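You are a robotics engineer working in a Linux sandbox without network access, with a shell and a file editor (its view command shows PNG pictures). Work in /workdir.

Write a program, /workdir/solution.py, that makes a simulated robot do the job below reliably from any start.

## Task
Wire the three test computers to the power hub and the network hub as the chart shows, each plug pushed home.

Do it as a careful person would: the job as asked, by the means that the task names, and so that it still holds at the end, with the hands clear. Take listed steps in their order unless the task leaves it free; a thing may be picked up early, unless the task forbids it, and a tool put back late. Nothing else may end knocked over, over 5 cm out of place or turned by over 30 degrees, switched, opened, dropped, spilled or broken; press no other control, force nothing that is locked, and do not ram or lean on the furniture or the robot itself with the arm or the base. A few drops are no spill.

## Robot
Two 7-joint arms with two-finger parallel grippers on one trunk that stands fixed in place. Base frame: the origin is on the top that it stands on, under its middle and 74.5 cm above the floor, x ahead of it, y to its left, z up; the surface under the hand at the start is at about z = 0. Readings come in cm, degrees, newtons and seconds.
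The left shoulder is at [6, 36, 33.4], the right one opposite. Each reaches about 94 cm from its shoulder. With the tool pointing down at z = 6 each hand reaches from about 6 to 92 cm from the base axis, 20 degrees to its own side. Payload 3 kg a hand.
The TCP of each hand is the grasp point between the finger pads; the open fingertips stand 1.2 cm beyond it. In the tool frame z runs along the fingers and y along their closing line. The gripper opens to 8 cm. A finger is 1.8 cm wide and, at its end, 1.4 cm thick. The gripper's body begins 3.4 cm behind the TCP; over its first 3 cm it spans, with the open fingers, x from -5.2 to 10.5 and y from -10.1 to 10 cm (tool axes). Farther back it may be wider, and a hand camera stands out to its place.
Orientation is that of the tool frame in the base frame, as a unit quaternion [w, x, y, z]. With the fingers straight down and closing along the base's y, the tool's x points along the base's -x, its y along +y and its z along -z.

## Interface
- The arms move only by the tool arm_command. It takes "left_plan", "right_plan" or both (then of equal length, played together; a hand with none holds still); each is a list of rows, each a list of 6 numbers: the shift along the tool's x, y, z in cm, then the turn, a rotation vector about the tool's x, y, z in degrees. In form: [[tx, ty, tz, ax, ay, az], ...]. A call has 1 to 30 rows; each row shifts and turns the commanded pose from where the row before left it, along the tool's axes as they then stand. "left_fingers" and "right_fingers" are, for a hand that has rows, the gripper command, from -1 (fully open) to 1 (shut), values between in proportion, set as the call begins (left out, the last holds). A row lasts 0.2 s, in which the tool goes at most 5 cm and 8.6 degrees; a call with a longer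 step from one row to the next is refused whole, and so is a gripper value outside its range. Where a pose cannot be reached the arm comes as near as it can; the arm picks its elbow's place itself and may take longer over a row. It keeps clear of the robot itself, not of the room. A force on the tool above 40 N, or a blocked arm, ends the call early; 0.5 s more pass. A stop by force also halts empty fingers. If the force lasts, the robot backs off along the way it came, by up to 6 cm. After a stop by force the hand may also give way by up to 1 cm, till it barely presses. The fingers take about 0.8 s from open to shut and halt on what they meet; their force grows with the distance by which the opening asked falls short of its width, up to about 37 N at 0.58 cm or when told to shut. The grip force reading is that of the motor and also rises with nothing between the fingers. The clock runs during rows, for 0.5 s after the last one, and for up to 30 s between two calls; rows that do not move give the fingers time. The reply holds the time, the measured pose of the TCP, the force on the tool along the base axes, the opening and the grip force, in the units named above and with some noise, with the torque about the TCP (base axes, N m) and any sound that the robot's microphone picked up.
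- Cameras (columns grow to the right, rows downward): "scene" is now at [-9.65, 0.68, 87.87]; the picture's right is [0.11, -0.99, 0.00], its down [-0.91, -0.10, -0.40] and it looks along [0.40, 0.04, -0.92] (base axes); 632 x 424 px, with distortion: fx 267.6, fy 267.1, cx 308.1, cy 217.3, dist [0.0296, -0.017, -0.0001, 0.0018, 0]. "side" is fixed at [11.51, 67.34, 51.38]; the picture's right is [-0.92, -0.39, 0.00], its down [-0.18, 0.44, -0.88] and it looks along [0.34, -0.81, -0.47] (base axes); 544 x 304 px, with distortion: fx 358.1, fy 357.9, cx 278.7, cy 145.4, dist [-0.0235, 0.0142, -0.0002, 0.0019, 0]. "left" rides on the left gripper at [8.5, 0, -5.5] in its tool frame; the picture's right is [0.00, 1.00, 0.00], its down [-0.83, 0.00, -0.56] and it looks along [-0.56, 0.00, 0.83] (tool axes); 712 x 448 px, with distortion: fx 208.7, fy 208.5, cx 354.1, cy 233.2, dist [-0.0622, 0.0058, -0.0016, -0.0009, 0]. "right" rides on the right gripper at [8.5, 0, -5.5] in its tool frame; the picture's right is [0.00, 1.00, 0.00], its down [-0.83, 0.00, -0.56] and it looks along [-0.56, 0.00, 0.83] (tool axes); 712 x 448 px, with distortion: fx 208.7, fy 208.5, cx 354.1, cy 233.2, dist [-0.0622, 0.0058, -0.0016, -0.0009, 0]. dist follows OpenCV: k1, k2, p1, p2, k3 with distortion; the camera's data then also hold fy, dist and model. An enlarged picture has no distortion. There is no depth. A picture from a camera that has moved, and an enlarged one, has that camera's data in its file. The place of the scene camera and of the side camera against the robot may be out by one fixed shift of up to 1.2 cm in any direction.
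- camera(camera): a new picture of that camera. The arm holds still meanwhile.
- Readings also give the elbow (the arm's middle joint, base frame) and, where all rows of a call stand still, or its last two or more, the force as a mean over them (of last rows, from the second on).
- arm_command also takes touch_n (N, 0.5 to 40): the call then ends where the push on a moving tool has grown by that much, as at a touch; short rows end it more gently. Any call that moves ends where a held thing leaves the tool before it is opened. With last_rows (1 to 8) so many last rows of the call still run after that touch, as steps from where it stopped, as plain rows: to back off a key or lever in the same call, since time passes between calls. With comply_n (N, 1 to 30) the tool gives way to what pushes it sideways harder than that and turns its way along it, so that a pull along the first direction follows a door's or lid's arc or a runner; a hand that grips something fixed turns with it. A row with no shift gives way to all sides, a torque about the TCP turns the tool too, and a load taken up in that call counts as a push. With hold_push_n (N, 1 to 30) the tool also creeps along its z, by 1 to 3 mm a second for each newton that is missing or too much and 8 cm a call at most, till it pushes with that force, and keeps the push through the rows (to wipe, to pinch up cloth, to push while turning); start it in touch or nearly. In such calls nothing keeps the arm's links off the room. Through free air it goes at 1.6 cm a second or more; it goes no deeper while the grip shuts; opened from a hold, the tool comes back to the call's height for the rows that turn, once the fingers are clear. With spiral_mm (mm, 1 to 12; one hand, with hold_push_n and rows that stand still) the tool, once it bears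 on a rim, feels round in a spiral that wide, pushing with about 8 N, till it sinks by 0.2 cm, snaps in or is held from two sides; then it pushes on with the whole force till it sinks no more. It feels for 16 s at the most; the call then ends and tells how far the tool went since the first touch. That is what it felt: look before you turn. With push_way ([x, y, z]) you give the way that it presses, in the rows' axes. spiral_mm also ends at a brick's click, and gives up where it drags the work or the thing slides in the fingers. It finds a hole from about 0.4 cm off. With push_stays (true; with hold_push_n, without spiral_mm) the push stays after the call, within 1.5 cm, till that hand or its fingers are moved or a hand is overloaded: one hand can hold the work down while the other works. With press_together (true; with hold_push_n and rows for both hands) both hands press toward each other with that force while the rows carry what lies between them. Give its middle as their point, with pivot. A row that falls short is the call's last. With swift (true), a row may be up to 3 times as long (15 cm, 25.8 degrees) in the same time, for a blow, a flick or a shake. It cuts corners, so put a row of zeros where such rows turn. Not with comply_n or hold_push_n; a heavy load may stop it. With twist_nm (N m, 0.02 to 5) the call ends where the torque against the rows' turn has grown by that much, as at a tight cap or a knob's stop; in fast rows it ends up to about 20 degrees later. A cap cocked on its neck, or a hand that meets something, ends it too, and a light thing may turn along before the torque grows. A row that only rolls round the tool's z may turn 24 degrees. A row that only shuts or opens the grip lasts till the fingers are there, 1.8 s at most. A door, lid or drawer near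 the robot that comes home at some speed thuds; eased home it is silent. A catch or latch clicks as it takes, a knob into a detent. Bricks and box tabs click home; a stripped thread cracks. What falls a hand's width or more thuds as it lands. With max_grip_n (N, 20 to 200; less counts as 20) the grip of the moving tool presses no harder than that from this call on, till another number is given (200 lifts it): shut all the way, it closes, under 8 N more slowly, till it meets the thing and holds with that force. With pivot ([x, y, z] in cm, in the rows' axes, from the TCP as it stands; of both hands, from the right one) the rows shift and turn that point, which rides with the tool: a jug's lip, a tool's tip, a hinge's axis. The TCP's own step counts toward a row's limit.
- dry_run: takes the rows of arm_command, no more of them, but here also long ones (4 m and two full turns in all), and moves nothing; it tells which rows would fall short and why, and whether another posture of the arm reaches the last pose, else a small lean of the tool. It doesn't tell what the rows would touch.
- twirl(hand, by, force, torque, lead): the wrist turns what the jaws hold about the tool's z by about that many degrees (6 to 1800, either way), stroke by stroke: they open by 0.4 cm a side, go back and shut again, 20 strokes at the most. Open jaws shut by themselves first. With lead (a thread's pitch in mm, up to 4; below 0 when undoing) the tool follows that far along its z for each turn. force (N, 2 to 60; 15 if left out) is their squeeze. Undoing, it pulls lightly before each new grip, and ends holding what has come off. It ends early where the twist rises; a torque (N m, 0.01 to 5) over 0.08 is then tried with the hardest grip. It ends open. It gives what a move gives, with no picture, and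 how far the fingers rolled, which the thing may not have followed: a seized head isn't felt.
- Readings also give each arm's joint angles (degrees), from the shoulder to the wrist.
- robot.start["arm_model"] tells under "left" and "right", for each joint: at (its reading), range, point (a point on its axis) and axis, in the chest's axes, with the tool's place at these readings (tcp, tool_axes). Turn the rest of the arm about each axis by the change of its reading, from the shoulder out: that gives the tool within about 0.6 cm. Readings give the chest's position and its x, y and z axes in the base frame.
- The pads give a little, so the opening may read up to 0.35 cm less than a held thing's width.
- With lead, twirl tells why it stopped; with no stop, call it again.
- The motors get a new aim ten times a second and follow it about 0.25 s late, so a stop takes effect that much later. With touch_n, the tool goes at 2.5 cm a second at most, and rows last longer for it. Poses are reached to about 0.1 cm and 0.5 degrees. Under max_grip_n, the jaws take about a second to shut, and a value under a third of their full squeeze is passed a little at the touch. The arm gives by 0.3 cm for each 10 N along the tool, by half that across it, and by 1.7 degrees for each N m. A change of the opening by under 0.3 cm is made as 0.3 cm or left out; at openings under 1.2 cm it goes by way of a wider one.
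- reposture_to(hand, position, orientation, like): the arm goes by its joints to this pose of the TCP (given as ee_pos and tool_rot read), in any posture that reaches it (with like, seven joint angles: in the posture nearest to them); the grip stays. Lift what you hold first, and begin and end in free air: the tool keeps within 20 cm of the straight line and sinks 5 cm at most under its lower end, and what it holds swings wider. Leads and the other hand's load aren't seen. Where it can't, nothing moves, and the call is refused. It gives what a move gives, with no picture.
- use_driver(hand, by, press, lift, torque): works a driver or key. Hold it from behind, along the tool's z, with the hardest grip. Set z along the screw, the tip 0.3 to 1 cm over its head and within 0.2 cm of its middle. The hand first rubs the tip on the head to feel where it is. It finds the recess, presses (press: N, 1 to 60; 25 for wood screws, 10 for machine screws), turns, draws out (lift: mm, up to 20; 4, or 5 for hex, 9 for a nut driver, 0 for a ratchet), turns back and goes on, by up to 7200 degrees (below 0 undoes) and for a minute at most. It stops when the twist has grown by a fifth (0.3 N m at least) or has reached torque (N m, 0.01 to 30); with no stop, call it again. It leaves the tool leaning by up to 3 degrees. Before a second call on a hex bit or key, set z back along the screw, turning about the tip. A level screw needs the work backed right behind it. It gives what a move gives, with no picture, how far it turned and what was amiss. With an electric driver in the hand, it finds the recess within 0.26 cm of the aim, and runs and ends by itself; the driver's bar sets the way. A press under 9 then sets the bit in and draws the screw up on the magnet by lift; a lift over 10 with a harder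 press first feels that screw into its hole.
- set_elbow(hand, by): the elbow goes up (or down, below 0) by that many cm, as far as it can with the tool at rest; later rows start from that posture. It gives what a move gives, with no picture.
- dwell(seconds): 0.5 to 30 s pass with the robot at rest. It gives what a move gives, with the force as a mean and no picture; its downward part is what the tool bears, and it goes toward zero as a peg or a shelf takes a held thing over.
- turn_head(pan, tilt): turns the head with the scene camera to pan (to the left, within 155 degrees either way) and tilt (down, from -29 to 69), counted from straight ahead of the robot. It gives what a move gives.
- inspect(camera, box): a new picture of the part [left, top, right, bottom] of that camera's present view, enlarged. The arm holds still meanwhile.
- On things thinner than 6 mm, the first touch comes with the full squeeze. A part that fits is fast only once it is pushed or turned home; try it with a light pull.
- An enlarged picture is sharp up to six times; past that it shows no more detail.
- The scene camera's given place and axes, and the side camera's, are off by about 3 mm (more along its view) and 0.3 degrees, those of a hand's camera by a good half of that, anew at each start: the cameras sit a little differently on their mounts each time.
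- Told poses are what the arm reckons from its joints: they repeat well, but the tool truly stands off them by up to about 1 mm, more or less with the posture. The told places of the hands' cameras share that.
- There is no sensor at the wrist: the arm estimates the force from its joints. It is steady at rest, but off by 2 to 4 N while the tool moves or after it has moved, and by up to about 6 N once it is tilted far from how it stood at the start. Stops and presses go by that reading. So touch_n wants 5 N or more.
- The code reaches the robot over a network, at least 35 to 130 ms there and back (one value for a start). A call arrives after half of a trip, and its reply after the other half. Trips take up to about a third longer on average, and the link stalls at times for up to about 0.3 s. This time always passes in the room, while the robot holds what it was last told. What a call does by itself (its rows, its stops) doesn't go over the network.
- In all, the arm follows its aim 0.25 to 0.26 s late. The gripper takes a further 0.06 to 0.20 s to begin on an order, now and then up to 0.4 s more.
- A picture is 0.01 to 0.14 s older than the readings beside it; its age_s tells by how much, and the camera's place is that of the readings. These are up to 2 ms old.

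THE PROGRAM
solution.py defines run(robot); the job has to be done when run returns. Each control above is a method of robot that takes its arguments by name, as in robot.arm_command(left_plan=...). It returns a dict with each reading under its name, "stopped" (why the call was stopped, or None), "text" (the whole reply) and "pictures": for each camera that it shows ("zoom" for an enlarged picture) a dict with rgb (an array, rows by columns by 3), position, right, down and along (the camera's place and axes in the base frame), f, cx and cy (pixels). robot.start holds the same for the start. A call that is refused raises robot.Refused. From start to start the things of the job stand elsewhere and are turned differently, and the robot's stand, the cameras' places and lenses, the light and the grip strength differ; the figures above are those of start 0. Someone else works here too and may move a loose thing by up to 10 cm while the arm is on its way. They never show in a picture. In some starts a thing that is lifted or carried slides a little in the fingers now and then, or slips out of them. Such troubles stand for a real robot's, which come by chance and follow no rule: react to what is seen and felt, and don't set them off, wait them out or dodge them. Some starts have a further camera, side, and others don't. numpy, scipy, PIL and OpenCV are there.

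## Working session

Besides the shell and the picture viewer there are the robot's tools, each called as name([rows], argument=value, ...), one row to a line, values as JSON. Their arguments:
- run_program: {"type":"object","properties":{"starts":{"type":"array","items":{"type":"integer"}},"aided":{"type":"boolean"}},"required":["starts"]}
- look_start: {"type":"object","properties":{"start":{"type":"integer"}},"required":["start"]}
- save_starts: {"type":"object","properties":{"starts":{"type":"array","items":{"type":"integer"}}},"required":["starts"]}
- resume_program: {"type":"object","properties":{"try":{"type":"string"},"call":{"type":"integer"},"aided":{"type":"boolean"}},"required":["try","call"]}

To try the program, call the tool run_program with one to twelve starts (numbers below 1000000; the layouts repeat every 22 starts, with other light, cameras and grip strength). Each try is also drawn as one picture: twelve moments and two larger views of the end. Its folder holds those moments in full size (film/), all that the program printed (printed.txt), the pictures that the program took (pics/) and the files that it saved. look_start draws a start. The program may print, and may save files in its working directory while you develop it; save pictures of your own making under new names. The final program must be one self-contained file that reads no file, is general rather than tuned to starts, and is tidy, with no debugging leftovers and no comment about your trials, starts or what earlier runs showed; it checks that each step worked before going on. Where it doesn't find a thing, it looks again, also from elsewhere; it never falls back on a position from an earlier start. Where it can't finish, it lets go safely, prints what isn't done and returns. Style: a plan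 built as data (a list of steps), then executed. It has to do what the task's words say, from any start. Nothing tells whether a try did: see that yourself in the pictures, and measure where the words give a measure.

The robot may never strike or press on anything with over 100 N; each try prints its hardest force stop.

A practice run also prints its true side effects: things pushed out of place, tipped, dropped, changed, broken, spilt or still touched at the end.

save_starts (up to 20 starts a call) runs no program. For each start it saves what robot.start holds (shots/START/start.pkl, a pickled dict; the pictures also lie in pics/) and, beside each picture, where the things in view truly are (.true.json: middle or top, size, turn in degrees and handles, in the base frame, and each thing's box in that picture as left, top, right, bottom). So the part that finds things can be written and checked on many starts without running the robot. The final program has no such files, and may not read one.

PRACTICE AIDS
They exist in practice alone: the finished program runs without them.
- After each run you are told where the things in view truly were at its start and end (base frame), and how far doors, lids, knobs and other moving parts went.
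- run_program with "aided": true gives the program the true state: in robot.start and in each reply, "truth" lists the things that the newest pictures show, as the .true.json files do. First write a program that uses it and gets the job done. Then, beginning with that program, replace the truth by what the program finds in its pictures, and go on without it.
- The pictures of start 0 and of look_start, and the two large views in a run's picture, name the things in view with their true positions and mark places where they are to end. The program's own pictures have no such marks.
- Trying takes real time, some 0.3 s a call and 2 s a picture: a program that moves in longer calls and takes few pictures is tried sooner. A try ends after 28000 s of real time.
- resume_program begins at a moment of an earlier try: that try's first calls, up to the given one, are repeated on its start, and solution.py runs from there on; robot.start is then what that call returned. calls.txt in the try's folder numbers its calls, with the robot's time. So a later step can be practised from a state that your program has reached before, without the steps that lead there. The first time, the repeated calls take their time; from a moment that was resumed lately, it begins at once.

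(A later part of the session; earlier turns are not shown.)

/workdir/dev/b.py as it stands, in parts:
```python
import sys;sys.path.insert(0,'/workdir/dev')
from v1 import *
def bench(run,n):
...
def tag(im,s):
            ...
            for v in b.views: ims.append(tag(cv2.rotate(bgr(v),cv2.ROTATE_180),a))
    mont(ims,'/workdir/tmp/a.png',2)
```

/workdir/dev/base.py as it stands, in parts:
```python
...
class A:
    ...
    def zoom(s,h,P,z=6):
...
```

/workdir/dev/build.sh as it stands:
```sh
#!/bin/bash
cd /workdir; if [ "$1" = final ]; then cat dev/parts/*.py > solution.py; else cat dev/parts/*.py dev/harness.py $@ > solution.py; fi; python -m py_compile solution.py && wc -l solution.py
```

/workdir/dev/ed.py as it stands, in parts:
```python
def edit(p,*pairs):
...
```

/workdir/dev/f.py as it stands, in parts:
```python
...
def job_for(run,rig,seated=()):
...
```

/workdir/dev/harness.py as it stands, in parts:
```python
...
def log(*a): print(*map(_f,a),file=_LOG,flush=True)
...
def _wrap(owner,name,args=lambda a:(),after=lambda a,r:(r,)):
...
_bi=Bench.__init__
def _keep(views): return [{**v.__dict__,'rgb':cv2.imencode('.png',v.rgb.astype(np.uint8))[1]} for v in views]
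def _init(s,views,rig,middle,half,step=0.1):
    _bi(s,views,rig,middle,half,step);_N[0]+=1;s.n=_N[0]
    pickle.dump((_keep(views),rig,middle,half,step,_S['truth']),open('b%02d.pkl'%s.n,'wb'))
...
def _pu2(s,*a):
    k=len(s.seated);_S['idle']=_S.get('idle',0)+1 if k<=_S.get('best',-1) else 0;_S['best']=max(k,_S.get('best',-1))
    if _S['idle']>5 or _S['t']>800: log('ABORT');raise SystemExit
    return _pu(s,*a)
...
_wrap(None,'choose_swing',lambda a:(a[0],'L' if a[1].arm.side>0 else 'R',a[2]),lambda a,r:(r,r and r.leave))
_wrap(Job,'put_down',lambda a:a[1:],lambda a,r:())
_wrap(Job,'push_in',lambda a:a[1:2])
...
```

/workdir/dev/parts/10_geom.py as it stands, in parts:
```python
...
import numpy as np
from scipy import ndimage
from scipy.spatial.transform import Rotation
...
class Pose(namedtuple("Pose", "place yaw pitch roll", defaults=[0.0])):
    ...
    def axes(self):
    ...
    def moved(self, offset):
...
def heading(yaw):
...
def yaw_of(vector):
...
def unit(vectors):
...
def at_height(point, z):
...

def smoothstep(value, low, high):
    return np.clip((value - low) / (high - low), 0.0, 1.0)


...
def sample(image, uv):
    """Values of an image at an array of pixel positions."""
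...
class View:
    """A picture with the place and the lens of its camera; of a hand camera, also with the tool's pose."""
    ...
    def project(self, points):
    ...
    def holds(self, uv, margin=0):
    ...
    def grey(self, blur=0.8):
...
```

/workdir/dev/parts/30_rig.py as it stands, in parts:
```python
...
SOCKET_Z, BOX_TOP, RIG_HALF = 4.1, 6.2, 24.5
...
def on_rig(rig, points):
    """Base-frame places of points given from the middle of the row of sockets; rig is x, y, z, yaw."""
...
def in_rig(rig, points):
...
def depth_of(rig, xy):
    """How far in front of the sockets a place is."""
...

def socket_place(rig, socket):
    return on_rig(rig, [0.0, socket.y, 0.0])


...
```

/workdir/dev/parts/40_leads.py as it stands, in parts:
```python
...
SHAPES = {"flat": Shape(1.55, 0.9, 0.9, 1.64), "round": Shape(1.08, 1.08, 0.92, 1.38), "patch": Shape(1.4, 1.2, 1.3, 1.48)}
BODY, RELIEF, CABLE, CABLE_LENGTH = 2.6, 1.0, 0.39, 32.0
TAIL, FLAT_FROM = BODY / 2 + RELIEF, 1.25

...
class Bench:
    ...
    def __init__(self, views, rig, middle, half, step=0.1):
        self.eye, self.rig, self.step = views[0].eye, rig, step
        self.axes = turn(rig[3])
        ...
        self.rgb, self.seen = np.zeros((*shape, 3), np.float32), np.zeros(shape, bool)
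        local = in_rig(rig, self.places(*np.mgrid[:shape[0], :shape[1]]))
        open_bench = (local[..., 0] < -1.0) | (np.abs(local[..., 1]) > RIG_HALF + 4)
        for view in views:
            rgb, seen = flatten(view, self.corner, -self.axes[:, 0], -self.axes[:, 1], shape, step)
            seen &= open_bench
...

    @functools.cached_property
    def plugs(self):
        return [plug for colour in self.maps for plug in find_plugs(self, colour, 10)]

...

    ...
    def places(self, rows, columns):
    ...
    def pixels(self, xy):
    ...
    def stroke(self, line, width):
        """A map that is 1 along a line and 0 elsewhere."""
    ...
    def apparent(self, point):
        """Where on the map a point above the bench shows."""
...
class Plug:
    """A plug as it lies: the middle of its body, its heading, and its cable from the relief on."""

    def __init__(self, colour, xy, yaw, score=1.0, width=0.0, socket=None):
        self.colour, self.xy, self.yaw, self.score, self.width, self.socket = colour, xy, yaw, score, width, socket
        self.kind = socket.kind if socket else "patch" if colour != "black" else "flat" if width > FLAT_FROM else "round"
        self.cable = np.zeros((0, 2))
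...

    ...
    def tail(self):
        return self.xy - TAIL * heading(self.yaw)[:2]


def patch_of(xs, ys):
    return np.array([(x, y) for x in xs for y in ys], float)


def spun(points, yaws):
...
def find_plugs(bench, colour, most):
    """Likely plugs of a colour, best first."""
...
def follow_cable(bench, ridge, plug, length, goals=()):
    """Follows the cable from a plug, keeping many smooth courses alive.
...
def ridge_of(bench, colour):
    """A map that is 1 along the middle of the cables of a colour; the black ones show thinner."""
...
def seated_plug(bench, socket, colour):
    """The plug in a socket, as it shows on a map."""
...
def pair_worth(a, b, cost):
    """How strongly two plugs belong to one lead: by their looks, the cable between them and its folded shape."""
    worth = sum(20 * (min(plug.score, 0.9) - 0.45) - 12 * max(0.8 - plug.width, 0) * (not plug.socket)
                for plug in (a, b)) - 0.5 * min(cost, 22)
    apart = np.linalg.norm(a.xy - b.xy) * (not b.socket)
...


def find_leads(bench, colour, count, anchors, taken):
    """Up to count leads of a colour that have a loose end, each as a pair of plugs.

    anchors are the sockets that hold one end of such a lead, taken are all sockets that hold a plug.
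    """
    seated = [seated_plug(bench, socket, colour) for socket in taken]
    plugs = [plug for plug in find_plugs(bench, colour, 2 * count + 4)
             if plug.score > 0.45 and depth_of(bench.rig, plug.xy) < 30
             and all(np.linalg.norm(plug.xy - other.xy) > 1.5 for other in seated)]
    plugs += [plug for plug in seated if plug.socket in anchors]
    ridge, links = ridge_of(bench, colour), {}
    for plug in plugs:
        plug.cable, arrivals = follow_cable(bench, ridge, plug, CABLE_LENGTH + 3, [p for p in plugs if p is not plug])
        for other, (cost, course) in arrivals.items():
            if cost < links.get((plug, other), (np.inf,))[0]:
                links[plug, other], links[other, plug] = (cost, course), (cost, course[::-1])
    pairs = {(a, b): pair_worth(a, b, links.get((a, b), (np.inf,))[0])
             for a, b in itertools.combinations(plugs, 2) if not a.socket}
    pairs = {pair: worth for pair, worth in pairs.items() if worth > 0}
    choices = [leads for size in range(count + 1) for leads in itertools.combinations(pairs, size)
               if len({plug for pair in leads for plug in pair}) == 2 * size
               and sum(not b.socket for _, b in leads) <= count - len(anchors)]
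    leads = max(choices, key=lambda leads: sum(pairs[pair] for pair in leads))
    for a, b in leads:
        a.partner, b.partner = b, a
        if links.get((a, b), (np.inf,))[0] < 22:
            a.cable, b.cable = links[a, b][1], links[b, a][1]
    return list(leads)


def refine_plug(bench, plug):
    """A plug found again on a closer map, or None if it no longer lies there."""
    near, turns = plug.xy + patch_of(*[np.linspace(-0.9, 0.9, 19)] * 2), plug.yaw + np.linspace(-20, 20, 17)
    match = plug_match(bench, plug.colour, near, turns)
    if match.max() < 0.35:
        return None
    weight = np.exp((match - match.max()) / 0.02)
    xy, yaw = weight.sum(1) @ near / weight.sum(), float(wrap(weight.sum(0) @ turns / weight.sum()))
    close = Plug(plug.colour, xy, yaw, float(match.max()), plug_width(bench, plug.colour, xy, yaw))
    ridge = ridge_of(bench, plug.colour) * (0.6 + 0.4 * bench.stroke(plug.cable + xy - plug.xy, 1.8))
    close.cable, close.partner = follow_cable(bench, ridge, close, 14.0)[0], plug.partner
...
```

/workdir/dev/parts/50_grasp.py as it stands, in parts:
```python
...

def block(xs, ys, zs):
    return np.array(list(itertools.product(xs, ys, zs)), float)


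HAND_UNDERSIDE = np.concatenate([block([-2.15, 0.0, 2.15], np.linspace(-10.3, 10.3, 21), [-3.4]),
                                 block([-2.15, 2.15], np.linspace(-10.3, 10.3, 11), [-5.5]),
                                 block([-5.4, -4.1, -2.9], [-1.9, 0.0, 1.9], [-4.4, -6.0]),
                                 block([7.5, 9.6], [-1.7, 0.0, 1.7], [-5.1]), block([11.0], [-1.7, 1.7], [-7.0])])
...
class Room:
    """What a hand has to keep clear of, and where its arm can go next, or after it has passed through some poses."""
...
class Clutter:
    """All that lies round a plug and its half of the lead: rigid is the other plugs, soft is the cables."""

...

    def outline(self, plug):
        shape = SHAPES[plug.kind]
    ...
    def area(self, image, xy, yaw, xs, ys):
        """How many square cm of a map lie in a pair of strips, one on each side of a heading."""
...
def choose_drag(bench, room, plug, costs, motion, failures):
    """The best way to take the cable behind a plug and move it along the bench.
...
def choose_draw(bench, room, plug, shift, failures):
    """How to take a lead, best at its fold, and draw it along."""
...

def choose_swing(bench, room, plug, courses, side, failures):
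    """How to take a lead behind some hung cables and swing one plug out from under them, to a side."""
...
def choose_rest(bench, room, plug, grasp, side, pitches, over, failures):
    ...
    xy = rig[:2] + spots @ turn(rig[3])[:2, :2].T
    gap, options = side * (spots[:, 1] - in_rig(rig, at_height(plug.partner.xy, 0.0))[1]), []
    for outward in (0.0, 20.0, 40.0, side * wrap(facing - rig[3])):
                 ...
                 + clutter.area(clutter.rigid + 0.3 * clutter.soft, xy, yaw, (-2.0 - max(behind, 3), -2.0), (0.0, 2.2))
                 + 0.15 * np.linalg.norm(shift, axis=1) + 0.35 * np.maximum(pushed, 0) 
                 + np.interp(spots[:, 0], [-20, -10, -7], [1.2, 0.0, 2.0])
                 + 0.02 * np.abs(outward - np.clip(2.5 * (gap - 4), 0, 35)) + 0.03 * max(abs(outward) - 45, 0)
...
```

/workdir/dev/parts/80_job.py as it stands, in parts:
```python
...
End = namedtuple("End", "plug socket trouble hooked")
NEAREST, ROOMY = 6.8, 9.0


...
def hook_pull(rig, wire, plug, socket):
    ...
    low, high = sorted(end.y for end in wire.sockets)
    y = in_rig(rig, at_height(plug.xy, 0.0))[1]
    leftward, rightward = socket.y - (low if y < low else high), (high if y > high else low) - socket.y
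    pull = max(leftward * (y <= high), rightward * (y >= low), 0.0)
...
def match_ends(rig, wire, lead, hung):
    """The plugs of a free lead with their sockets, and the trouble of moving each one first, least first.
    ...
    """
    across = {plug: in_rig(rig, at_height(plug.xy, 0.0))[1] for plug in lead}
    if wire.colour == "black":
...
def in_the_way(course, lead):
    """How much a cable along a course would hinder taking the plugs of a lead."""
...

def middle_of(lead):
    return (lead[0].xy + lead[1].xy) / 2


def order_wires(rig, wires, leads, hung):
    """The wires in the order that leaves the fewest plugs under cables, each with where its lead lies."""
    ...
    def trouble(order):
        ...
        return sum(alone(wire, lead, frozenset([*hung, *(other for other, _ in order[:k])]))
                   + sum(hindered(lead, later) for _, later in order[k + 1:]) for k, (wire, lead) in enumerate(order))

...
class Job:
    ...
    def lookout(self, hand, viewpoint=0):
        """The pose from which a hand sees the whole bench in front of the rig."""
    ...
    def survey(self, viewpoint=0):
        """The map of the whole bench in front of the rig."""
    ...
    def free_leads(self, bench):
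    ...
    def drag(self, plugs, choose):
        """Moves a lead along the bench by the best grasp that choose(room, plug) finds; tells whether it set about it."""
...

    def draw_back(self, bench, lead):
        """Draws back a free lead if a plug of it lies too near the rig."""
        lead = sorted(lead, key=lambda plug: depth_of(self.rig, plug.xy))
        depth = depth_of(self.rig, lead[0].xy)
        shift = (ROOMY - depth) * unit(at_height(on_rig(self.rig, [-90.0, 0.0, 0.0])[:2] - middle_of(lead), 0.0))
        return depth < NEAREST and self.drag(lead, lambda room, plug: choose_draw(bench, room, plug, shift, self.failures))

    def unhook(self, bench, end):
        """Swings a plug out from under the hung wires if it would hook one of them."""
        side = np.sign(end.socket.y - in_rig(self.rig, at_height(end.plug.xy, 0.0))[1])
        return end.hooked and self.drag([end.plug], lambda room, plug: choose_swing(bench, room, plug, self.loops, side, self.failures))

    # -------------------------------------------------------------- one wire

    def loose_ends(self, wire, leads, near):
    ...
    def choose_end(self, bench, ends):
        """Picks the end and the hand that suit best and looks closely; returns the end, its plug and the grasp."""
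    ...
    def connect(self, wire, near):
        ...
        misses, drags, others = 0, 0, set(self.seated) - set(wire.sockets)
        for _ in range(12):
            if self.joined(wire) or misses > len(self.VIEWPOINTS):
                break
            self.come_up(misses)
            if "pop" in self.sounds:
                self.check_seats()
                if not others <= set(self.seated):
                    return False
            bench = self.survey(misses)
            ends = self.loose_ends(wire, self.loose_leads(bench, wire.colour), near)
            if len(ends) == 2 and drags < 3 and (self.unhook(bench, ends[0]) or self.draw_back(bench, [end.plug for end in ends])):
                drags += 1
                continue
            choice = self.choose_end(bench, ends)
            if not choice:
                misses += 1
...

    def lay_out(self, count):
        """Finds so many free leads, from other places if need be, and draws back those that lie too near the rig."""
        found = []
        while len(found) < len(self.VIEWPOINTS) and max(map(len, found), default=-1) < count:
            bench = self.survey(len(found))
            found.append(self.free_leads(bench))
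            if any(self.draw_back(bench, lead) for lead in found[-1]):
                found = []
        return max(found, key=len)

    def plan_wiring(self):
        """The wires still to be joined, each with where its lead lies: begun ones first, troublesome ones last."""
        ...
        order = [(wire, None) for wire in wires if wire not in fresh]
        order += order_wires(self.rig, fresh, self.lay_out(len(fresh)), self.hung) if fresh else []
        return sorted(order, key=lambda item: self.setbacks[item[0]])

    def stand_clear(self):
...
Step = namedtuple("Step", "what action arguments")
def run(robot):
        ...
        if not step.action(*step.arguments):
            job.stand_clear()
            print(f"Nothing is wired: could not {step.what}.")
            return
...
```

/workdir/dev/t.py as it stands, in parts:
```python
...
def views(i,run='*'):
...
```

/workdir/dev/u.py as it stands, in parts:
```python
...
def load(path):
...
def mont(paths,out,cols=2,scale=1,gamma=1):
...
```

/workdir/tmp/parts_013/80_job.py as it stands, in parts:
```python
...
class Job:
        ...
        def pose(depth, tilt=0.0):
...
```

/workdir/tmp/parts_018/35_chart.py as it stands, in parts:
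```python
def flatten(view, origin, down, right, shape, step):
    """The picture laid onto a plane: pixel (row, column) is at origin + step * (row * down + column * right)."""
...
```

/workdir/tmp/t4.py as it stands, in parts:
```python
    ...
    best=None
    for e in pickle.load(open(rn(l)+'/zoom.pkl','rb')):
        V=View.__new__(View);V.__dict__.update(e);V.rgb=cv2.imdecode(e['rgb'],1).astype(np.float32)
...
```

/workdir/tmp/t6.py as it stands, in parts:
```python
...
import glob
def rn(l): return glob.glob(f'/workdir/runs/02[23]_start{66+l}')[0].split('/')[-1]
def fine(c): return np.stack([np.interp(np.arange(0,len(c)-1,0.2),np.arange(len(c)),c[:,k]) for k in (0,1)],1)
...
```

```bash
cd /workdir; cat > tmp/t7.py <<'E'
import sys;sys.path.insert(0,'/workdir/dev')
from b import *
import glob
def rn(l): return glob.glob(f'/workdir/runs/02[23]_start{66+l}')[0].split('/')[-1]
def crossings(A,B):
    a,b=np.diff(A,axis=0),np.diff(B,axis=0);d=B[None,:-1]-A[:-1,None]
    cr=lambda u,v:u[...,0]*v[...,1]-u[...,1]*v[...,0]
    den=cr(a[:,None],b[None])+1e-9;s,t=cr(d,b[None])/den,cr(d,a[:,None])/den
    return [(i+s[i,j],j+t[i,j]) for i,j in zip(*np.nonzero((s>=0)&(s<1)&(t>=0)&(t<1)))]
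def pt(C,k): return np.stack([np.interp(k,np.arange(len(C)),C[:,q]) for q in (0,1)],-1)
def rough(view,C,k,half):
    img=np.log(view.grey(0.6)+3)
    u=np.linspace(-1,1,31);C=ndimage.gaussian_filter1d(C,0.8,axis=0,mode='nearest')
    P=pt(C,k+u*half*2);T=unit(pt(C,k+u*half*2+1)-pt(C,k+u*half*2-1));N=T[:,::-1]*[1,-1]
    g=block(np.linspace(-.18,.18,13),np.linspace(-.12,.12,7),np.linspace(-.08,.08,5))
    off=g[:,:1]+g[:,1:2]*u+g[:,2:]*(u*u-.33)
    X=P+(off[:,None,:]+np.array([-.05,0,.05])[None,:,None])[...,None]*N
    v=sample(img,view.project(np.concatenate([X,np.full((*X.shape[:-1],1),0.5)],-1)))
    v=v-v.mean(-1,keepdims=True);v=v-(v@u)[...,None]*u/(u@u)
    return v.std(-1).mean(-1).min()
ims=[]
for l in (1,3,5,12,15,16):
    b=bench(rn(l),1);L=find_leads(b,'black',3,[],{})
    Z=[]
    for e in pickle.load(open('runs/'+rn(l)+'/zoom.pkl','rb')):
        V=View.__new__(View);V.__dict__.update(e);V.rgb=cv2.imdecode(e['rgb'],1).astype(np.float32);Z.append(V)
    for a,c in itertools.combinations(L,2):
        A,B=a[0].cable,c[0].cable
        for i,j in crossings(A,B):
            p=at_height(pt(A,i),.5);ta,tb=unit(pt(A,i+1.5)-pt(A,i-1.5)),unit(pt(B,j+1.5)-pt(B,j-1.5));sn=abs(ta[0]*tb[1]-ta[1]*tb[0])
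            half=min(0.42/sn,1.3);res=[]
            for V in (b.views[0],Z[0]):
                res.append(np.log(rough(V,B,j,half)/rough(V,A,i,half)) if V.holds(V.project(p),15) else np.nan)
            V=Z[0] if np.isfinite(res[1]) else b.views[0]
            rgb,_=flatten(V,p+b.axes@[2,2,0],-b.axes[:,0],-b.axes[:,1],(240,240),4/240)
            im=np.clip(255*(rgb/110)**0.7,0,255).astype(np.uint8)[...,::-1].copy()
            r=res[1] if np.isfinite(res[1]) else res[0]
            C,k=(A,i) if r>0 else (B,j)
            for s in (-3.2,3.2):
                q=((p+b.axes@[2,2,0])[:2]-pt(C,k+s))@b.axes[:2,:2]*60;cv2.circle(im,(int(q[1]),int(q[0])),3,(0,255,0),-1)
            cv2.putText(im,'L%d %.2f %.2f a%.0f'%(l,res[0],res[1],np.degrees(np.arcsin(sn))),(3,14),0,0.45,(0,0,255),1,cv2.LINE_AA);ims.append(im)
mont(ims,'/workdir/tmp/a.png',5)
E
python tmp/t7.py
```

```text
(no output)
```

View /workdir/tmp/a.png

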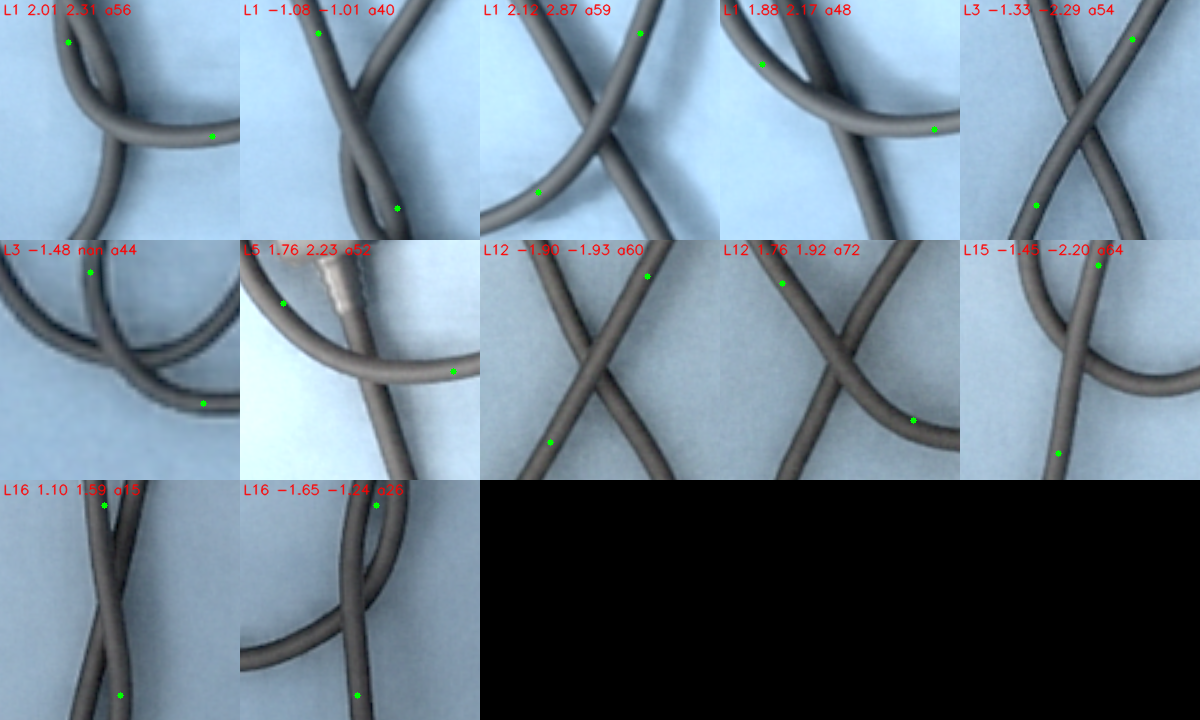

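```bash
cd /workdir; cat > tmp/t8.py <<'E'
import sys;sys.path.insert(0,'/workdir/dev')
from b import *
import glob
def rn(l): return glob.glob(f'/workdir/runs/02[23]_start{66+l}')[0].split('/')[-1]
ims=[]
for l,s in ((8,1),(15,1),(16,1),(10,1),(10,-1),(14,-1),(18,-1),(3,-1)):
    b=bench(rn(l),1);V=b.views[s<0]
    c=at_height(on_rig(b.rig,[8,s*27+8,0]),.5)
    rgb,_=flatten(V,c,-b.axes[:,0],-b.axes[:,1],(320,320),16/320)
    im=np.clip(255*(rgb/255)**0.7,0,255).astype(np.uint8)[...,::-1].copy()
    P=np.array([[-1,s*20],[-1,s*28.5],[8,s*28.5]]);P=(np.array([8,s*27+8])-P)*20
    cv2.polylines(im,[P[:,::-1].astype(np.int32)],False,(0,255,0),1)
    ims.append(tag(im,l))
mont(ims,'/workdir/tmp/a.png',4)
E
python tmp/t8.py
```

```text
(no output)
```

View /workdir/tmp/a.png

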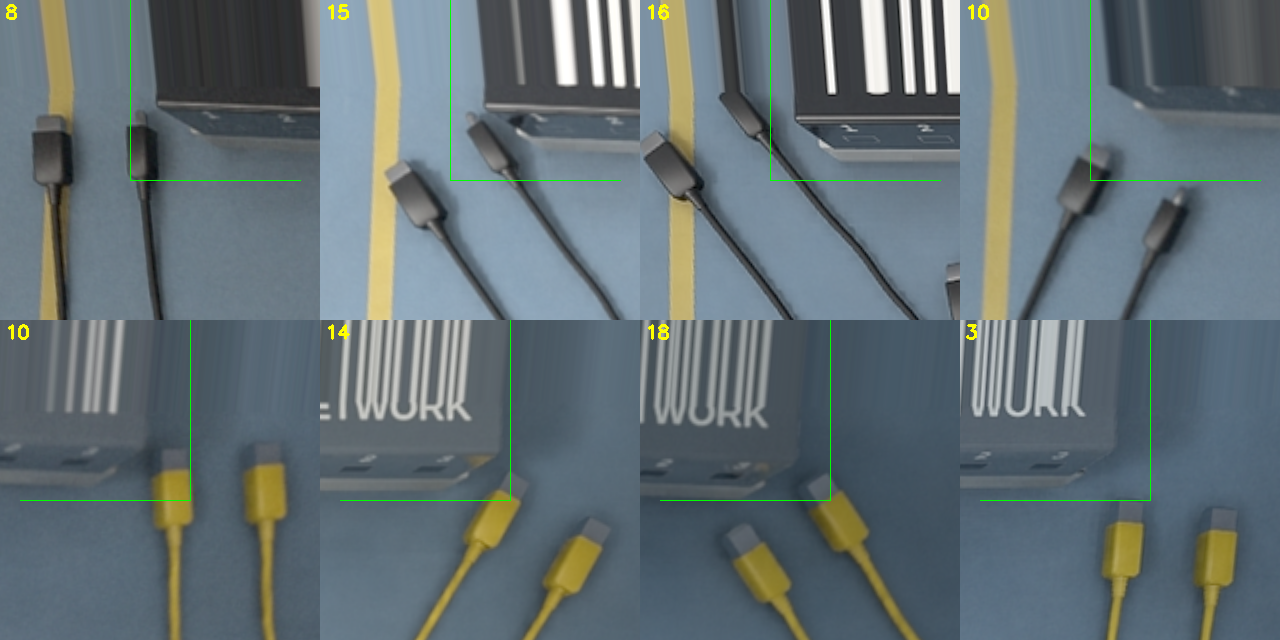

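```bash
cd /workdir/dev; cat ed.py; cp -r parts ../tmp/parts_v21; cat > ../tmp/e.py <<'E'
from ed import edit
edit('parts/40_leads.py',
("""        local = in_rig(rig, self.places(*np.mgrid[:shape[0], :shape[1]]))
        open_bench = (local[..., 0] < -1.0) | (np.abs(local[..., 1]) > RIG_HALF + 4)
""","""        corners = on_rig(rig, block([-0.8, 12.0], [-RIG_HALF - 0.4, RIG_HALF + 0.4], np.array([0.0, BOX_TOP]) - SOCKET_Z))
        outline = cv2.convexHull(np.int32(self.pixels(np.array([self.apparent(corner) for corner in corners]))))
        open_bench = cv2.fillConvexPoly(np.ones(shape, np.uint8), outline, 0) > 0
"""),
('''    """A plug as it lies: the middle of its body, its heading, and its cable from the relief on."""
''','''    """A plug as it lies: the middle of its body, its heading, and its cable from the relief on.

    One with no score is not seen itself, but taken to lie where its cable ends.
    """
'''),
(("def find_leads(","def refine_plug("),'''def find_leads(bench, colour, count, anchors, taken):
    """Up to count leads of a colour that have a loose end, each as a pair of plugs.

    anchors are the sockets that hold one end of such a lead, taken are all sockets that hold a plug.
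    """
    seated = [seated_plug(bench, socket, colour) for socket in taken]
    plugs = [plug for plug in find_plugs(bench, colour, 2 * count + 4)
             if plug.score > 0.45 and depth_of(bench.rig, plug.xy) < 30
             and all(np.linalg.norm(plug.xy - other.xy) > 1.5 for other in seated)]
    plugs += [plug for plug in seated if plug.socket in anchors]
    ridge, links = ridge_of(bench, colour), {}
    for plug in plugs:
        plug.cable, arrivals = follow_cable(bench, ridge, plug, CABLE_LENGTH + 3, [p for p in plugs if p is not plug])
        for other, (cost, course) in arrivals.items():
            if cost < links.get((plug, other), (TRACED,))[0]:
                links[plug, other], links[other, plug] = (cost, course), (cost, course[::-1])
    pairs = {(a, b): pair_worth(a, b, links.get((a, b), (TRACED,))[0]) for a, b in itertools.combinations(plugs, 2)
             if not a.socket and ((a, b) in links or count == 1 or not b.socket)}
    pairs = {pair: worth for pair, worth in pairs.items() if worth > 0}
    choices = [leads for size in range(count + 1) for leads in itertools.combinations(pairs, size)
               if len({plug for pair in leads for plug in pair}) == 2 * size
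               and sum(not b.socket for _, b in leads) <= count - len(anchors)]
    leads = list(max(choices, key=lambda leads: sum(pairs[pair] for pair in leads)))
    for a, b in leads:
        if (a, b) in links:
            a.cable, b.cable = links[a, b][1], links[b, a][1]
    for plug in sorted(plugs, key=lambda plug: -plug.score - bool(plug.socket)):
        wanted = plug.socket or plug.score > 0.7 and sum(not b.socket for _, b in leads) < count - len(anchors)
        if wanted and all(plug not in lead for lead in leads) and bench.at(ridge, plug.cable[:50]).mean() > 0.7:
            leads.append((unseen_partner(plug), plug))
    for a, b in leads:
        a.partner, b.partner = b, a
    return leads


def unseen_partner(plug):
    """The plug that must lie at the far end of another one's cable."""
    cable = plug.cable[int(2 * CABLE_LENGTH) - 2::-1]
    yaw = yaw_of(cable[0] - cable[3])
    partner = Plug(plug.colour, cable[0] + TAIL * heading(yaw)[:2], yaw, score=0.0)
    partner.cable = cable
    return partner


def point_on(line, index):
    return np.stack([np.interp(index, np.arange(len(line)), part) for part in line.T], -1)


def unevenness(bench, line, index, half):
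    """How much the shade changes along the middle of a cable, within some cm of a point on it."""
    along, line = np.linspace(-1, 1, 31), ndimage.gaussian_filter1d(line, 0.8, axis=0, mode="nearest")
    points, ahead, behind = (point_on(line, index + 2 * half * along + step) for step in (0, 1, -1))
    bows = block(np.linspace(-0.18, 0.18, 13), np.linspace(-0.12, 0.12, 7), np.linspace(-0.08, 0.08, 5))
    offsets = bows @ [along ** 0, along, along ** 2 - 1 / 3] + np.array([-0.05, 0.0, 0.05])[:, None, None]
    shades = np.log(bench.at(bench.rgb, points + offsets[..., None] * unit(ahead - behind)[:, ::-1] * [1, -1]) + 0.05)
    return signal.detrend(shades, axis=2).std(2).mean((0, 2)).min()


Crossing = namedtuple("Crossing", "plug behind under")


def crossings(bench, lead, other):
    """Where another lead crosses a lead: behind which plug, how far, and whether the lead passes under it.

    The upper cable is the one whose shade goes on unbroken.
    """
    found = []
    for plug, neighbour in itertools.product(lead, other):
        lines = [np.concatenate([np.linspace(p.xy, p.tail, 5, endpoint=False), p.cable[:33]]) for p in (plug, neighbour)]
        own, theirs = (line @ [1, 1j] for line in lines)
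        steps, their_steps, gaps = np.diff(own)[:, None], np.diff(theirs), theirs[:-1] - own[:-1, None]
        sines = (steps.conj() * their_steps).imag + 1e-9
        shares = np.stack([(gaps.conj() * way).imag / sines for way in (their_steps, steps)])
        for at in np.argwhere(((shares >= 0) & (shares < 1)).all(0)):
            half = min(0.105 / abs(sines[tuple(at)]), 1.3)
            rough = [unevenness(bench, line, index, half) for line, index in zip(lines, at + shares[:, at[0], at[1]])]
            found.append(Crossing(plug, at[0] / 2, rough[0] > rough[1]))
    return found


'''),
("TAIL, FLAT_FROM = BODY / 2 + RELIEF, 1.25","TAIL, FLAT_FROM, TRACED = BODY / 2 + RELIEF, 1.25, 22.0"),
("- 0.5 * min(cost, 22)","- 0.5 * cost"))
edit('parts/10_geom.py',("from scipy import ndimage","from scipy import ndimage, signal"),
('''def smoothstep(''','''def block(xs, ys, zs):
    return np.array(list(itertools.product(xs, ys, zs)), float)


def smoothstep('''))
edit('parts/50_grasp.py',('''

def block(xs, ys, zs):
    return np.array(list(itertools.product(xs, ys, zs)), float)


''',''),("np.maximum(pushed, 0) \n","np.maximum(pushed, 0)\n"))
E
python ../tmp/e.py 2>&1 || PYTHONPATH=. python ../tmp/e.py; sed -n 1,16p parts/50_grasp.py; cd ..; cat > tmp/t6.py <<'E'
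import sys;sys.path.insert(0,'/workdir/dev')
from b import *
import glob
def rn(l): return glob.glob(f'/workdir/runs/02[23]_start{66+l}')[0].split('/')[-1]
_u=unevenness;R=[]
import b as B_,t as T_
def u2(*a):
    r=_u(*a);R.append(r);return r
crossings.__globals__['unevenness']=u2
for l in range(22):
    t=time.process_time();b=bench(rn(l),1);t1=time.process_time()
    L=[x for c,n in (('black',3),('blue',1),('red',1),('yellow',1)) for x in find_leads(b,c,n,[],{})]
    t2=time.process_time()
    Y=lambda l:in_rig(b.rig,at_height(middle_of(l),0))[1]
    L.sort(key=lambda x:-Y(x));nm=[x[0].colour[:3]+str(i) for i,x in enumerate(L)]
    out=[]
    for i,j in itertools.combinations(range(len(L)),2):
        R.clear();C=crossings(b,L[i],L[j])
        if C: out.append(f'{nm[i]}/{nm[j]} '+' '.join('%s%.0f%s(%.1f)'%('L' if c.plug.xy[1]>c.plug.partner.xy[1] else 'R',c.behind,'u' if c.under else 'o',np.log(R[2*k]/R[2*k+1])) for k,c in enumerate(C)))
    print(l,len(L),'unseen' if any(p.score==0 for x in L for p in x) else '','cpu %.1f'%(time.process_time()-t2),' | '.join(out))
E
python tmp/t6.py
```

```text
def edit(p,*pairs):
    p='/workdir/dev/'+p;s=open(p).read()
    for a,b in pairs:
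        if isinstance(a,tuple):
            i=s.find(a[0]);j=s.find(a[1],i) if a[1] else len(s)
            if min(i,j)<0: print('FAILED',p,a);continue
            s=s[:i]+b+s[j:]
        elif s.count(a)!=1: print('FAILED',p,a,s.count(a))
        else: s=s.replace(a,b)
    open(p,'w').write(s)
Traceback (most recent call last):
  File "/workdir/dev/../tmp/e.py", line 1, in <module>
    from ed import edit
ModuleNotFoundError: No module named 'ed'


# ------------------------------------------------------------------ where the hand fits

FINGER, TRAVEL_Z, SWEEP_LIFT, LOOK_GAP = 1.45, 7.4, 1.22, 1.6
HEAD_POST = np.array([-10.0, 0.0])
ROBOT_FEET = ((0.0, 0.0, 6.5), (4.0, 36.0, 12.0), (4.0, -36.0, 12.0))
HAND_UNDERSIDE = np.concatenate([block([-2.15, 0.0, 2.15], np.linspace(-10.3, 10.3, 21), [-3.4]),
                                 block([-2.15, 2.15], np.linspace(-10.3, 10.3, 11), [-5.5]),
                                 block([-5.4, -4.1, -2.9], [-1.9, 0.0, 1.9], [-4.4, -6.0]),
                                 block([7.5, 9.6], [-1.7, 0.0, 1.7], [-5.1]), block([11.0], [-1.7, 1.7], [-7.0])])
FINGER_OUTLINE = np.concatenate([block([-0.9, 0.9], [0.0, FINGER], [1.2, 0.3, -0.5, -1.0]),
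                                 block([-1.05, 1.05], [2.7], [-2.1])])


class Room:
0 6  cpu 0.0 
1 6  cpu 0.2 bla0/bla1 L2u(1.8) L8u(1.6) R6u(1.7) | bla0/bla2 R14u(2.4) R11o(-1.2) R14u(2.0)
2 6  cpu 0.0 
3 6  cpu 0.1 bla1/bla2 R12u(1.2) L16u(1.3)
4 6  cpu 0.0 
5 6  cpu 0.1 bla0/bla1 R2u(1.4) L3u(1.9) L3u(1.6) | blu4/yel5 R10o(-1.7) R12u(0.2) R12u(0.2)
6 6  cpu 0.1 bla2/blu3 R12o(-1.6) R5o(-0.8)
7 6  cpu 0.0 
8 6  cpu 0.0 
9 6  cpu 0.0 
10 6 unseen cpu 0.0 bla2/blu3 R17o(-1.4)
11 6  cpu 0.1 blu3/red4 L14u(1.7) L10u(1.3) R12u(1.8) R6u(1.8)
12 6  cpu 0.1 bla0/bla1 R12u(1.7) L14o(-1.6) | red4/yel5 R18u(2.7)
13 6  cpu 0.0 
14 6  cpu 0.1 bla2/blu3 R6o(-1.4) R14o(-1.5)
15 6 unseen cpu 0.0 bla1/bla2 R6o(-1.1)
16 6  cpu 0.1 bla1/bla2 R12o(-1.2) R16u(1.1)
17 6  cpu 0.0 
18 6  cpu 0.1 bla2/blu4 R14u(1.5) R16u(1.5) | red3/blu4 L6o(-1.5)
19 6  cpu 0.0 
20 6  cpu 0.1 blu3/red4 R10u(1.2) R16o(-1.3)
21 6  cpu 0.0 blu3/red4 R10o(-1.5) R17u(1.9)
```

```bash
cd /workdir/dev; cat > ../tmp/e.py <<'E'
from ed import edit
edit('parts/40_leads.py',
("""        lines = [np.concatenate([np.linspace(p.xy, p.tail, 5, endpoint=False), p.cable[:33]]) for p in (plug, neighbour)]
""","""        lines = plug.half, neighbour.half
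"""),
("""        return self.xy - TAIL * heading(self.yaw)[:2]
""",'''        return self.xy - TAIL * heading(self.yaw)[:2]

    @property
    def half(self):
        """Points every half cm from the plug's middle to that of its lead."""
        return np.concatenate([np.linspace(self.xy, self.tail, 5, endpoint=False), self.cable[:len(self.cable) // 2 + 1][:33]])
'''),
("yaw, score=0.0)","yaw, 0.0, 2 * FLAT_FROM - plug.width)"))
edit('parts/30_rig.py',('''def socket_place(''','''def across_of(rig, xy):
    """How far to the left of the rig's middle a place is."""
    return in_rig(rig, at_height(xy, 0.0))[1]


def socket_place('''))
edit('parts/50_grasp.py',
("ROBOT_FEET = ((0.0, 0.0, 6.5), (4.0, 36.0, 12.0), (4.0, -36.0, 12.0))\n","ROBOT_FEET = ((0.0, 0.0, 6.5), (4.0, 36.0, 12.0), (4.0, -36.0, 12.0))\nNEAREST, ROOMY = 6.8, 9.0\n"),
(('''    """All that lies round a plug and its half''',"    def outline("),'''    """All that lies round some plugs of a lead and their cables: rigid is the other plugs, soft is the cables."""

    def __init__(self, bench, *plugs):
        self.bench, self.own, others = bench, bench.maps[plugs[0].colour], bench.others(plugs[0].colour)
        same = self.own
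        for plug in plugs:
            forward = heading(plug.yaw)[:2]
            width = max(plug.width, SHAPES[plug.kind].width) + 0.45
            width += 0.9 * abs((plug.xy - bench.eye[:2]) @ heading(plug.yaw + 90)[:2]) / bench.eye[2]
            same = same * (1 - np.maximum(bench.stroke(plug.xy + np.outer([-1.1, 1.7], forward), width),
                                          bench.stroke(np.concatenate([[plug.xy], plug.cable[:40]]), 0.9)))
            others = others * (1 - bench.stroke(plug.xy + np.outer([1.5, 2.1], forward), width))
        self.rigid = np.zeros_like(same)
        for other in bench.plugs:
            if other.score > 0.55 and other.width > 0.8 and all(np.linalg.norm(other.xy - plug.xy) > 0.9 for plug in plugs):
                self.rigid = np.maximum(self.rigid, self.outline(other))
        self.soft = (smoothstep(np.maximum(same, others), 0.35, 0.7) * (1 - self.rigid)).astype(np.float32)

'''),
("def choose_swing(",'''def way_back(bench, lead):
    """The shift that takes a lead well clear of the rig, or None where it lies far enough or would only run into others."""
    depth = min(depth_of(bench.rig, plug.xy) for plug in lead)
    if depth > NEAREST:
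        return None
    clutter, inward, options = Clutter(bench, *lead), 0.6 * across_of(bench.rig, middle_of(lead)), []
    for angle in np.arange(-45.0, 46.0, 7.5):
        shift = (depth - ROOMY) / np.cos(np.radians(angle)) * heading(bench.rig[3] + angle)
        met = sum(clutter.area(3 * clutter.rigid + clutter.soft, plug.xy + np.outer([0.3, 0.65, 1.0], shift[:2]),
                               plug.yaw, (-2.3, 2.5), (0.0, 1.8)).max() for plug in lead)
        options.append((met + 0.012 * abs(angle - inward), shift))
    cost, shift = min(options, key=lambda option: option[0])
    return shift if cost < 1.2 or depth < 3.0 else None


def choose_fetch(bench, room, plug, failures):
    """How to take the cable of a plug that can't be made out and pull it into the open, without straining its other end."""
    shift = 7.0 * unit(unit(at_height(plug.cable[16] - plug.xy, 0.0)) - heading(bench.rig[3]))

    def costs(hold):
        strain = np.linalg.norm(hold.xy + shift[:2] - plug.partner.tail) + hold.behind - CABLE_LENGTH + 2
        return 0.2 * abs(hold.behind - 8) + 2 * max(strain, 0.0)

    return choose_drag(bench, room, plug, costs, lambda pose: pose.moved(shift), failures)


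def choose_swing('''),
("in_rig(rig, at_height(plug.partner.xy, 0.0))[1]","across_of(rig, plug.partner.xy)"))
edit('parts/40_leads.py',("def point_on(",'''def middle_of(lead):
    return (lead[0].xy + lead[1].xy) / 2


def point_on('''))
edit('parts/80_job.py',
("NEAREST, ROOMY = 6.8, 9.0\n",""),
("    y = in_rig(rig, at_height(plug.xy, 0.0))[1]\n","    y = across_of(rig, plug.xy)\n"),
("{plug: in_rig(rig, at_height(plug.xy, 0.0))[1] for plug in lead}","{plug: across_of(rig, plug.xy) for plug in lead}"),
("in_rig(self.rig, at_height(end.plug.xy, 0.0))[1]","across_of(self.rig, end.plug.xy)"),
(("def middle_of(lead):","    @functools.cache\n    def alone"),'''def upset(rig, crossed, ends, other):
    """How much the wiring of a lead would upset another that crosses it.

    That one is lifted where it lies on top near a plug, and dragged along where the two are clasped.
    """
    clasped, middle = len({crossing.under for crossing in crossed}) > 1, across_of(rig, middle_of(other))
    away = {plug: (socket.y - across_of(rig, plug.xy)) * np.sign(across_of(rig, plug.xy) - middle) for plug, socket, *_ in ends}
    return sum(np.interp(behind, [8.0, 15.0], [2.5, 0.4]) + 0.15 * clasped * max(away[plug], 0.0)
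               for plug, behind, under in crossed if under)


def order_wires(bench, wires, leads, hung):
    """The wires in the order that leaves the fewest plugs under cables, each with where its lead lies."""
    rig, crossed = bench.rig, {pair: crossings(bench, *pair) for pair in itertools.permutations(leads, 2)}

    @functools.cache
    def hindered(wire, lead, other):
        return (in_the_way(np.concatenate([plug.half for plug in other]), lead)
                + upset(rig, crossed[lead, other], match_ends(rig, wire, lead, ()), other))

'''),
("hindered(lead, later)","hindered(wire, lead, later)"),
(("    def draw_back(","    def unhook("),'''    def draw_back(self, bench, lead):
        """Draws back a free lead if a plug of it lies too near the rig."""
        shift = way_back(bench, lead)
        return shift is not None and self.drag(sorted(lead, key=lambda plug: depth_of(self.rig, plug.xy)),
                                               lambda room, plug: choose_draw(bench, room, plug, shift, self.failures))

    def fetch(self, bench, ends):
        """Pulls a plug that can't be made out into the open."""
        return self.drag([end.plug for end in ends if not end.plug.score],
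                         lambda room, plug: choose_fetch(bench, room, plug, self.failures))

'''),
("""            if len(ends) == 2 and drags < 3 and (self.unhook(bench, ends[0]) or self.draw_back(bench, [end.plug for end in ends])):
                drags += 1
                continue
            choice = self.choose_end(bench, ends)
""","""            if drags < 3 and self.make_room(bench, ends, misses):
                drags += 1
                continue
            choice = self.choose_end(bench, [end for end in ends if end.plug.score])
"""),
("""    # -------------------------------------------------------------- one wire
""",'''    def make_room(self, bench, ends, misses):
        """Moves a lead whose loose ends can't be taken well where they lie; tells whether it set about it."""
        if len(ends) == 2 and (self.unhook(bench, ends[0]) or self.draw_back(bench, [end.plug for end in ends])):
            return True
        return misses > 0 and self.fetch(bench, ends)

    # -------------------------------------------------------------- one wire
'''),
(("    def lay_out(","    def plan_wiring("),'''    def lay_out(self, count):
        """Finds so many free leads, from other places if need be, and draws back those that lie too near the rig."""
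        found = []
        while len(found) < len(self.VIEWPOINTS) and not any(len(leads) >= count for _, leads in found):
            bench = self.survey(len(found))
            found.append((bench, self.free_leads(bench)))
            if any(self.draw_back(bench, lead) for lead in found[-1][1]):
                found = []
        return max(found, key=lambda item: len(item[1]))

'''),
("""        order += order_wires(self.rig, fresh, self.lay_out(len(fresh)), self.hung) if fresh else []
""","""        if fresh:
            bench, leads = self.lay_out(len(fresh))
            order += order_wires(bench, fresh, leads, self.hung)
"""),
(("    for _ in range(12):\n        plan","    job.stand_clear()\n    undone"),'''    for _ in range(12):
        try:
            plan = [Step(f"join {wire.sockets[0].name} to {wire.sockets[1].name}", job.connect, (wire, near))
                    for wire, near in job.plan_wiring()]
            if not plan:
                break
            for step in plan:
                if not step.action(*step.arguments):
                    break
        except robot.Refused:
            job.stand_clear()
'''))
E
PYTHONPATH=. python ../tmp/e.py; cd ..; cat > tmp/t9.py <<'E'
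import sys;sys.path.insert(0,'/workdir/dev')
from f import *
import glob
def rn(l): return glob.glob(f'/workdir/runs/02[23]_start{66+l}')[0].split('/')[-1]
for l in map(int,sys.argv[1:]):
    b=bench(rn(l),1);j=job_for(rn(l),b.rig);L=j.free_leads(b)
    Y=lambda l:across_of(b.rig,middle_of(l))
    L.sort(key=lambda x:-Y(x));nm={x:(x[0].colour[:3] if x[0].colour!='black' else 'K%d'%(i+1)) for i,x in enumerate(L)}
    out=[]
    for x in L:
        d=min(depth_of(b.rig,p.xy) for p in x)
        if d<NEAREST:
            s=way_back(b,x);g=None
            if s is not None:
                g=[choose_draw(b,Room(h,{},[j.lookout(h)]),p,s,[]) for h in j.hands for p in x];g=[q.cost for q in g if q]
            out.append('%s d%.1f %s %s'%(nm[x],d,None if s is None else np.round(s[:2],1),g and '%.1f'%min(g)))
    t=time.process_time();o=order_wires(b,j.wires,L,[])
    print(l,' '.join(nm[min(L,key=lambda x:np.linalg.norm(middle_of(x)-n))]+('>'+w.sockets[0].name[-1] if w.colour=='black' else '') for w,n in o),'%.1f'%(time.process_time()-t),'|',' ; '.join(out))
E
python tmp/t9.py $(seq 0 10) > tmp/o1.txt & python tmp/t9.py $(seq 11 21) > tmp/o2.txt; wait; cat tmp/o1.txt tmp/o2.txt
```

```text
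0 K2>1 blu K3>3 red yel K1>2 0.8 | K3 d6.5 [-2.5 -0. ] 0.5
1 red blu K3>3 K2>2 K1>1 yel 1.3 | K2 d4.0 [-5.  -1.6] 1.4 ; blu d6.8 [-2.2 -0.1] 0.0 ; red d5.4 [-3.6  0.3] 1.5
2 K2>1 blu K3>3 K1>2 red yel 0.8 | K1 d4.7 [-4.2 -3.5] 1.5 ; K2 d5.1 [-3.9 -0.7] 0.3 ; red d5.2 [-3.8  0.3] 0.0 ; yel d6.4 [-2.7  0.6] 1.5
3 blu K3>3 K2>2 red yel K1>1 1.0 | K1 d5.9 [-3.1 -0.8] 0.4 ; red d5.4 [-3.6  0.5] 0.4 ; yel d3.5 [-5.5  1.5] 1.5
4 K2>1 blu K3>3 K1>2 red yel 0.8 | K1 d3.7 [-5.2 -1.6] 1.5 ; K2 d4.1 [-4.9 -0.9] 0.0
5 K3>3 K2>2 K1>1 yel blu red 1.0 | K2 d5.7 [-3.3 -0.9] 1.5 ; blu d6.2 [-2.8  0.4] 0.4 ; yel d4.0 [-5.   1.3] 2.0
6 K3>2 red blu yel K2>3 K1>1 1.0 | blu d5.2 [-3.8 -0. ] 1.1
7 red blu K3>3 K2>2 K1>1 yel 0.8 | K3 d4.8 [-4.2 -1.3] 0.0 ; blu d5.7 [-3.3 -0.1] 0.0
8 K2>2 K1>1 K3>3 red yel blu 0.8 | K1 d0.0 [-8.7 -7.3] 0.0 ; K3 d4.8 None None
9 K2>1 blu K3>3 K1>2 red yel 0.8 | K2 d5.9 [-3.1 -0.4] 0.0 ; red d6.7 [-2.3  0.3] 0.0 ; yel d6.4 [-2.6  0.7] 1.9
10 K2>1 K3>3 K1>2 blu red yel 0.9 | K1 d1.1 [-7.8 -2.5] 1.5 ; K2 d5.1 [-3.9 -0.7] 1.2 ; K3 d3.5 None None ; yel d0.7 [-8.4  1.9] 2.1
11 K3>3 K2>2 K1>1 red blu yel 1.1 | K1 d4.0 [-4.9 -1.5] 0.6
12 blu K3>3 K2>2 K1>1 red yel 1.2 | K3 d5.8 [-3.2 -0. ] 0.0 ; red d5.7 [-3.3  0.4] 1.8
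13 blu K3>3 K2>2 K1>1 red yel 0.8 | K2 d6.6 [-2.3 -0.4] 0.0 ; blu d6.8 [-2.2 -0.1] 0.0 ; red d5.3 [-3.7  0.3] 0.7
14 K2>1 K3>3 K1>2 blu yel red 1.0 | K1 d2.6 [-6.4 -1.7] 1.5 ; K2 d6.7 [-2.3 -0.3] 0.0 ; yel d2.0 [-7.   1.9] 0.3
15 blu K3>3 red yel K2>2 K1>1 0.9 | K1 d-0.1 [-8.9 -5.7] 0.1 ; yel d4.2 [-4.8  1.1] 1.5
16 K2>1 red blu K3>3 K1>2 yel 1.1 | K1 d-2.2 [-11.2  -8.6] 0.0 ; blu d5.4 [-3.6 -0. ] 0.0
17 blu K3>3 red K2>2 K1>1 yel 0.9 | blu d6.2 [-2.8 -0. ] 0.0 ; yel d4.1 [-4.9  1.3] 1.5
18 blu K3>3 K2>2 K1>1 red yel 1.0 | K3 d4.4 [-4.5 -2.9] 0.8 ; blu d5.3 [-3.7  0.3] 0.2 ; yel d2.5 [-6.6  1.5] 2.3
19 K2>1 blu K3>3 K1>2 red yel 0.8 | K2 d6.5 [-2.5 -0.3] 0.1 ; yel d6.7 [-2.3  0.6] 1.5
20 red blu K3>3 K2>2 K1>1 yel 1.0 | 
21 blu K3>3 red yel K2>2 K1>1 1.0 | K1 d6.4 [-2.5 -0.8] 0.7 ; blu d6.0 [-3.  -0.1] 0.2 ; red d6.2 [-2.8  0.2] 0.0
```

```bash
cd /workdir/dev; cat s.py; python - <<'E'
from ed import edit
edit('harness.py',("_wrap(Job,'put_down'","_wrap(None,'choose_fetch',lambda a:(a[0],'L' if a[1].arm.side>0 else 'R',a[2]),lambda a,r:(r,r and r.leave))\n_wrap(Job,'put_down'"),
("def _init(s,views,rig,middle,half,step=0.1):\n    _bi(s,views,rig,middle,half,step);_N[0]+=1;s.n=_N[0]","def _init(s,views,rig,middle,half,step=0.1):\n    _bi(s,views,rig,middle,half,step);_N[0]+=1;s.n=_N[0]"),
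("    if _S['idle']>5 or _S['t']>800","    if _S['idle']>(5 if k else 8) or _S['t']>900"))
E
./build.sh
```

```text
import sys,re,glob
for pat in sys.argv[1:]:
  for d in sorted(glob.glob(f'/workdir/runs/{pat}*')):
    L=open(d+'/log.txt').read().split('\n');print('==',d.split('/')[-1],open(d+'/printed.txt').read().strip()[-200:].replace('\n',' '))
    n={'in':0,'sweep':0,'roll':0,'spiral':0};look='';t='';stops=[];sp=0
    for l in L:
        s=re.sub(r'\s+',' ',l.strip()).replace('[ ','[').replace(' ]',']')
        if 'chosen' in s: look=s.split('chosen ')[1];stops=[];sp=0
        if 'touch [' in s: stops.append(s.split('touch ')[1].split()[-1].rstrip(']'))
        if 'pick_up' in s: n['sweep']+=' in[' in look;n['roll']+=not re.search(' r-?0 ',look)
        if 'spiral#' in s: n['spiral']+=1;sp+=1;continue
        if 'push_in' in s and 'True' in s:
            n['in']+=1
            if sp: print(' ',s.split()[0],'spirals',sp,'|',look)
        if 'connect' in s: t=s.split('-> ')[1]
        if re.search('pick_up -> False|put_down|push_in.*False|unroll',s): print(' ',s[:70],*stops[-1:],'|',look)
        elif re.search(r'pop|blocked|limit|connect.*False|press_home|elbow|jump|regrip|squared|seat.*False|tip_over|ABORT|None\)|thud|error|choose_end -> None|calibrate.*False|left the',s) and 'plan_wiring' not in s: print(' ',s[:170])
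    print('  ',n,t)
2074 solution.py
```

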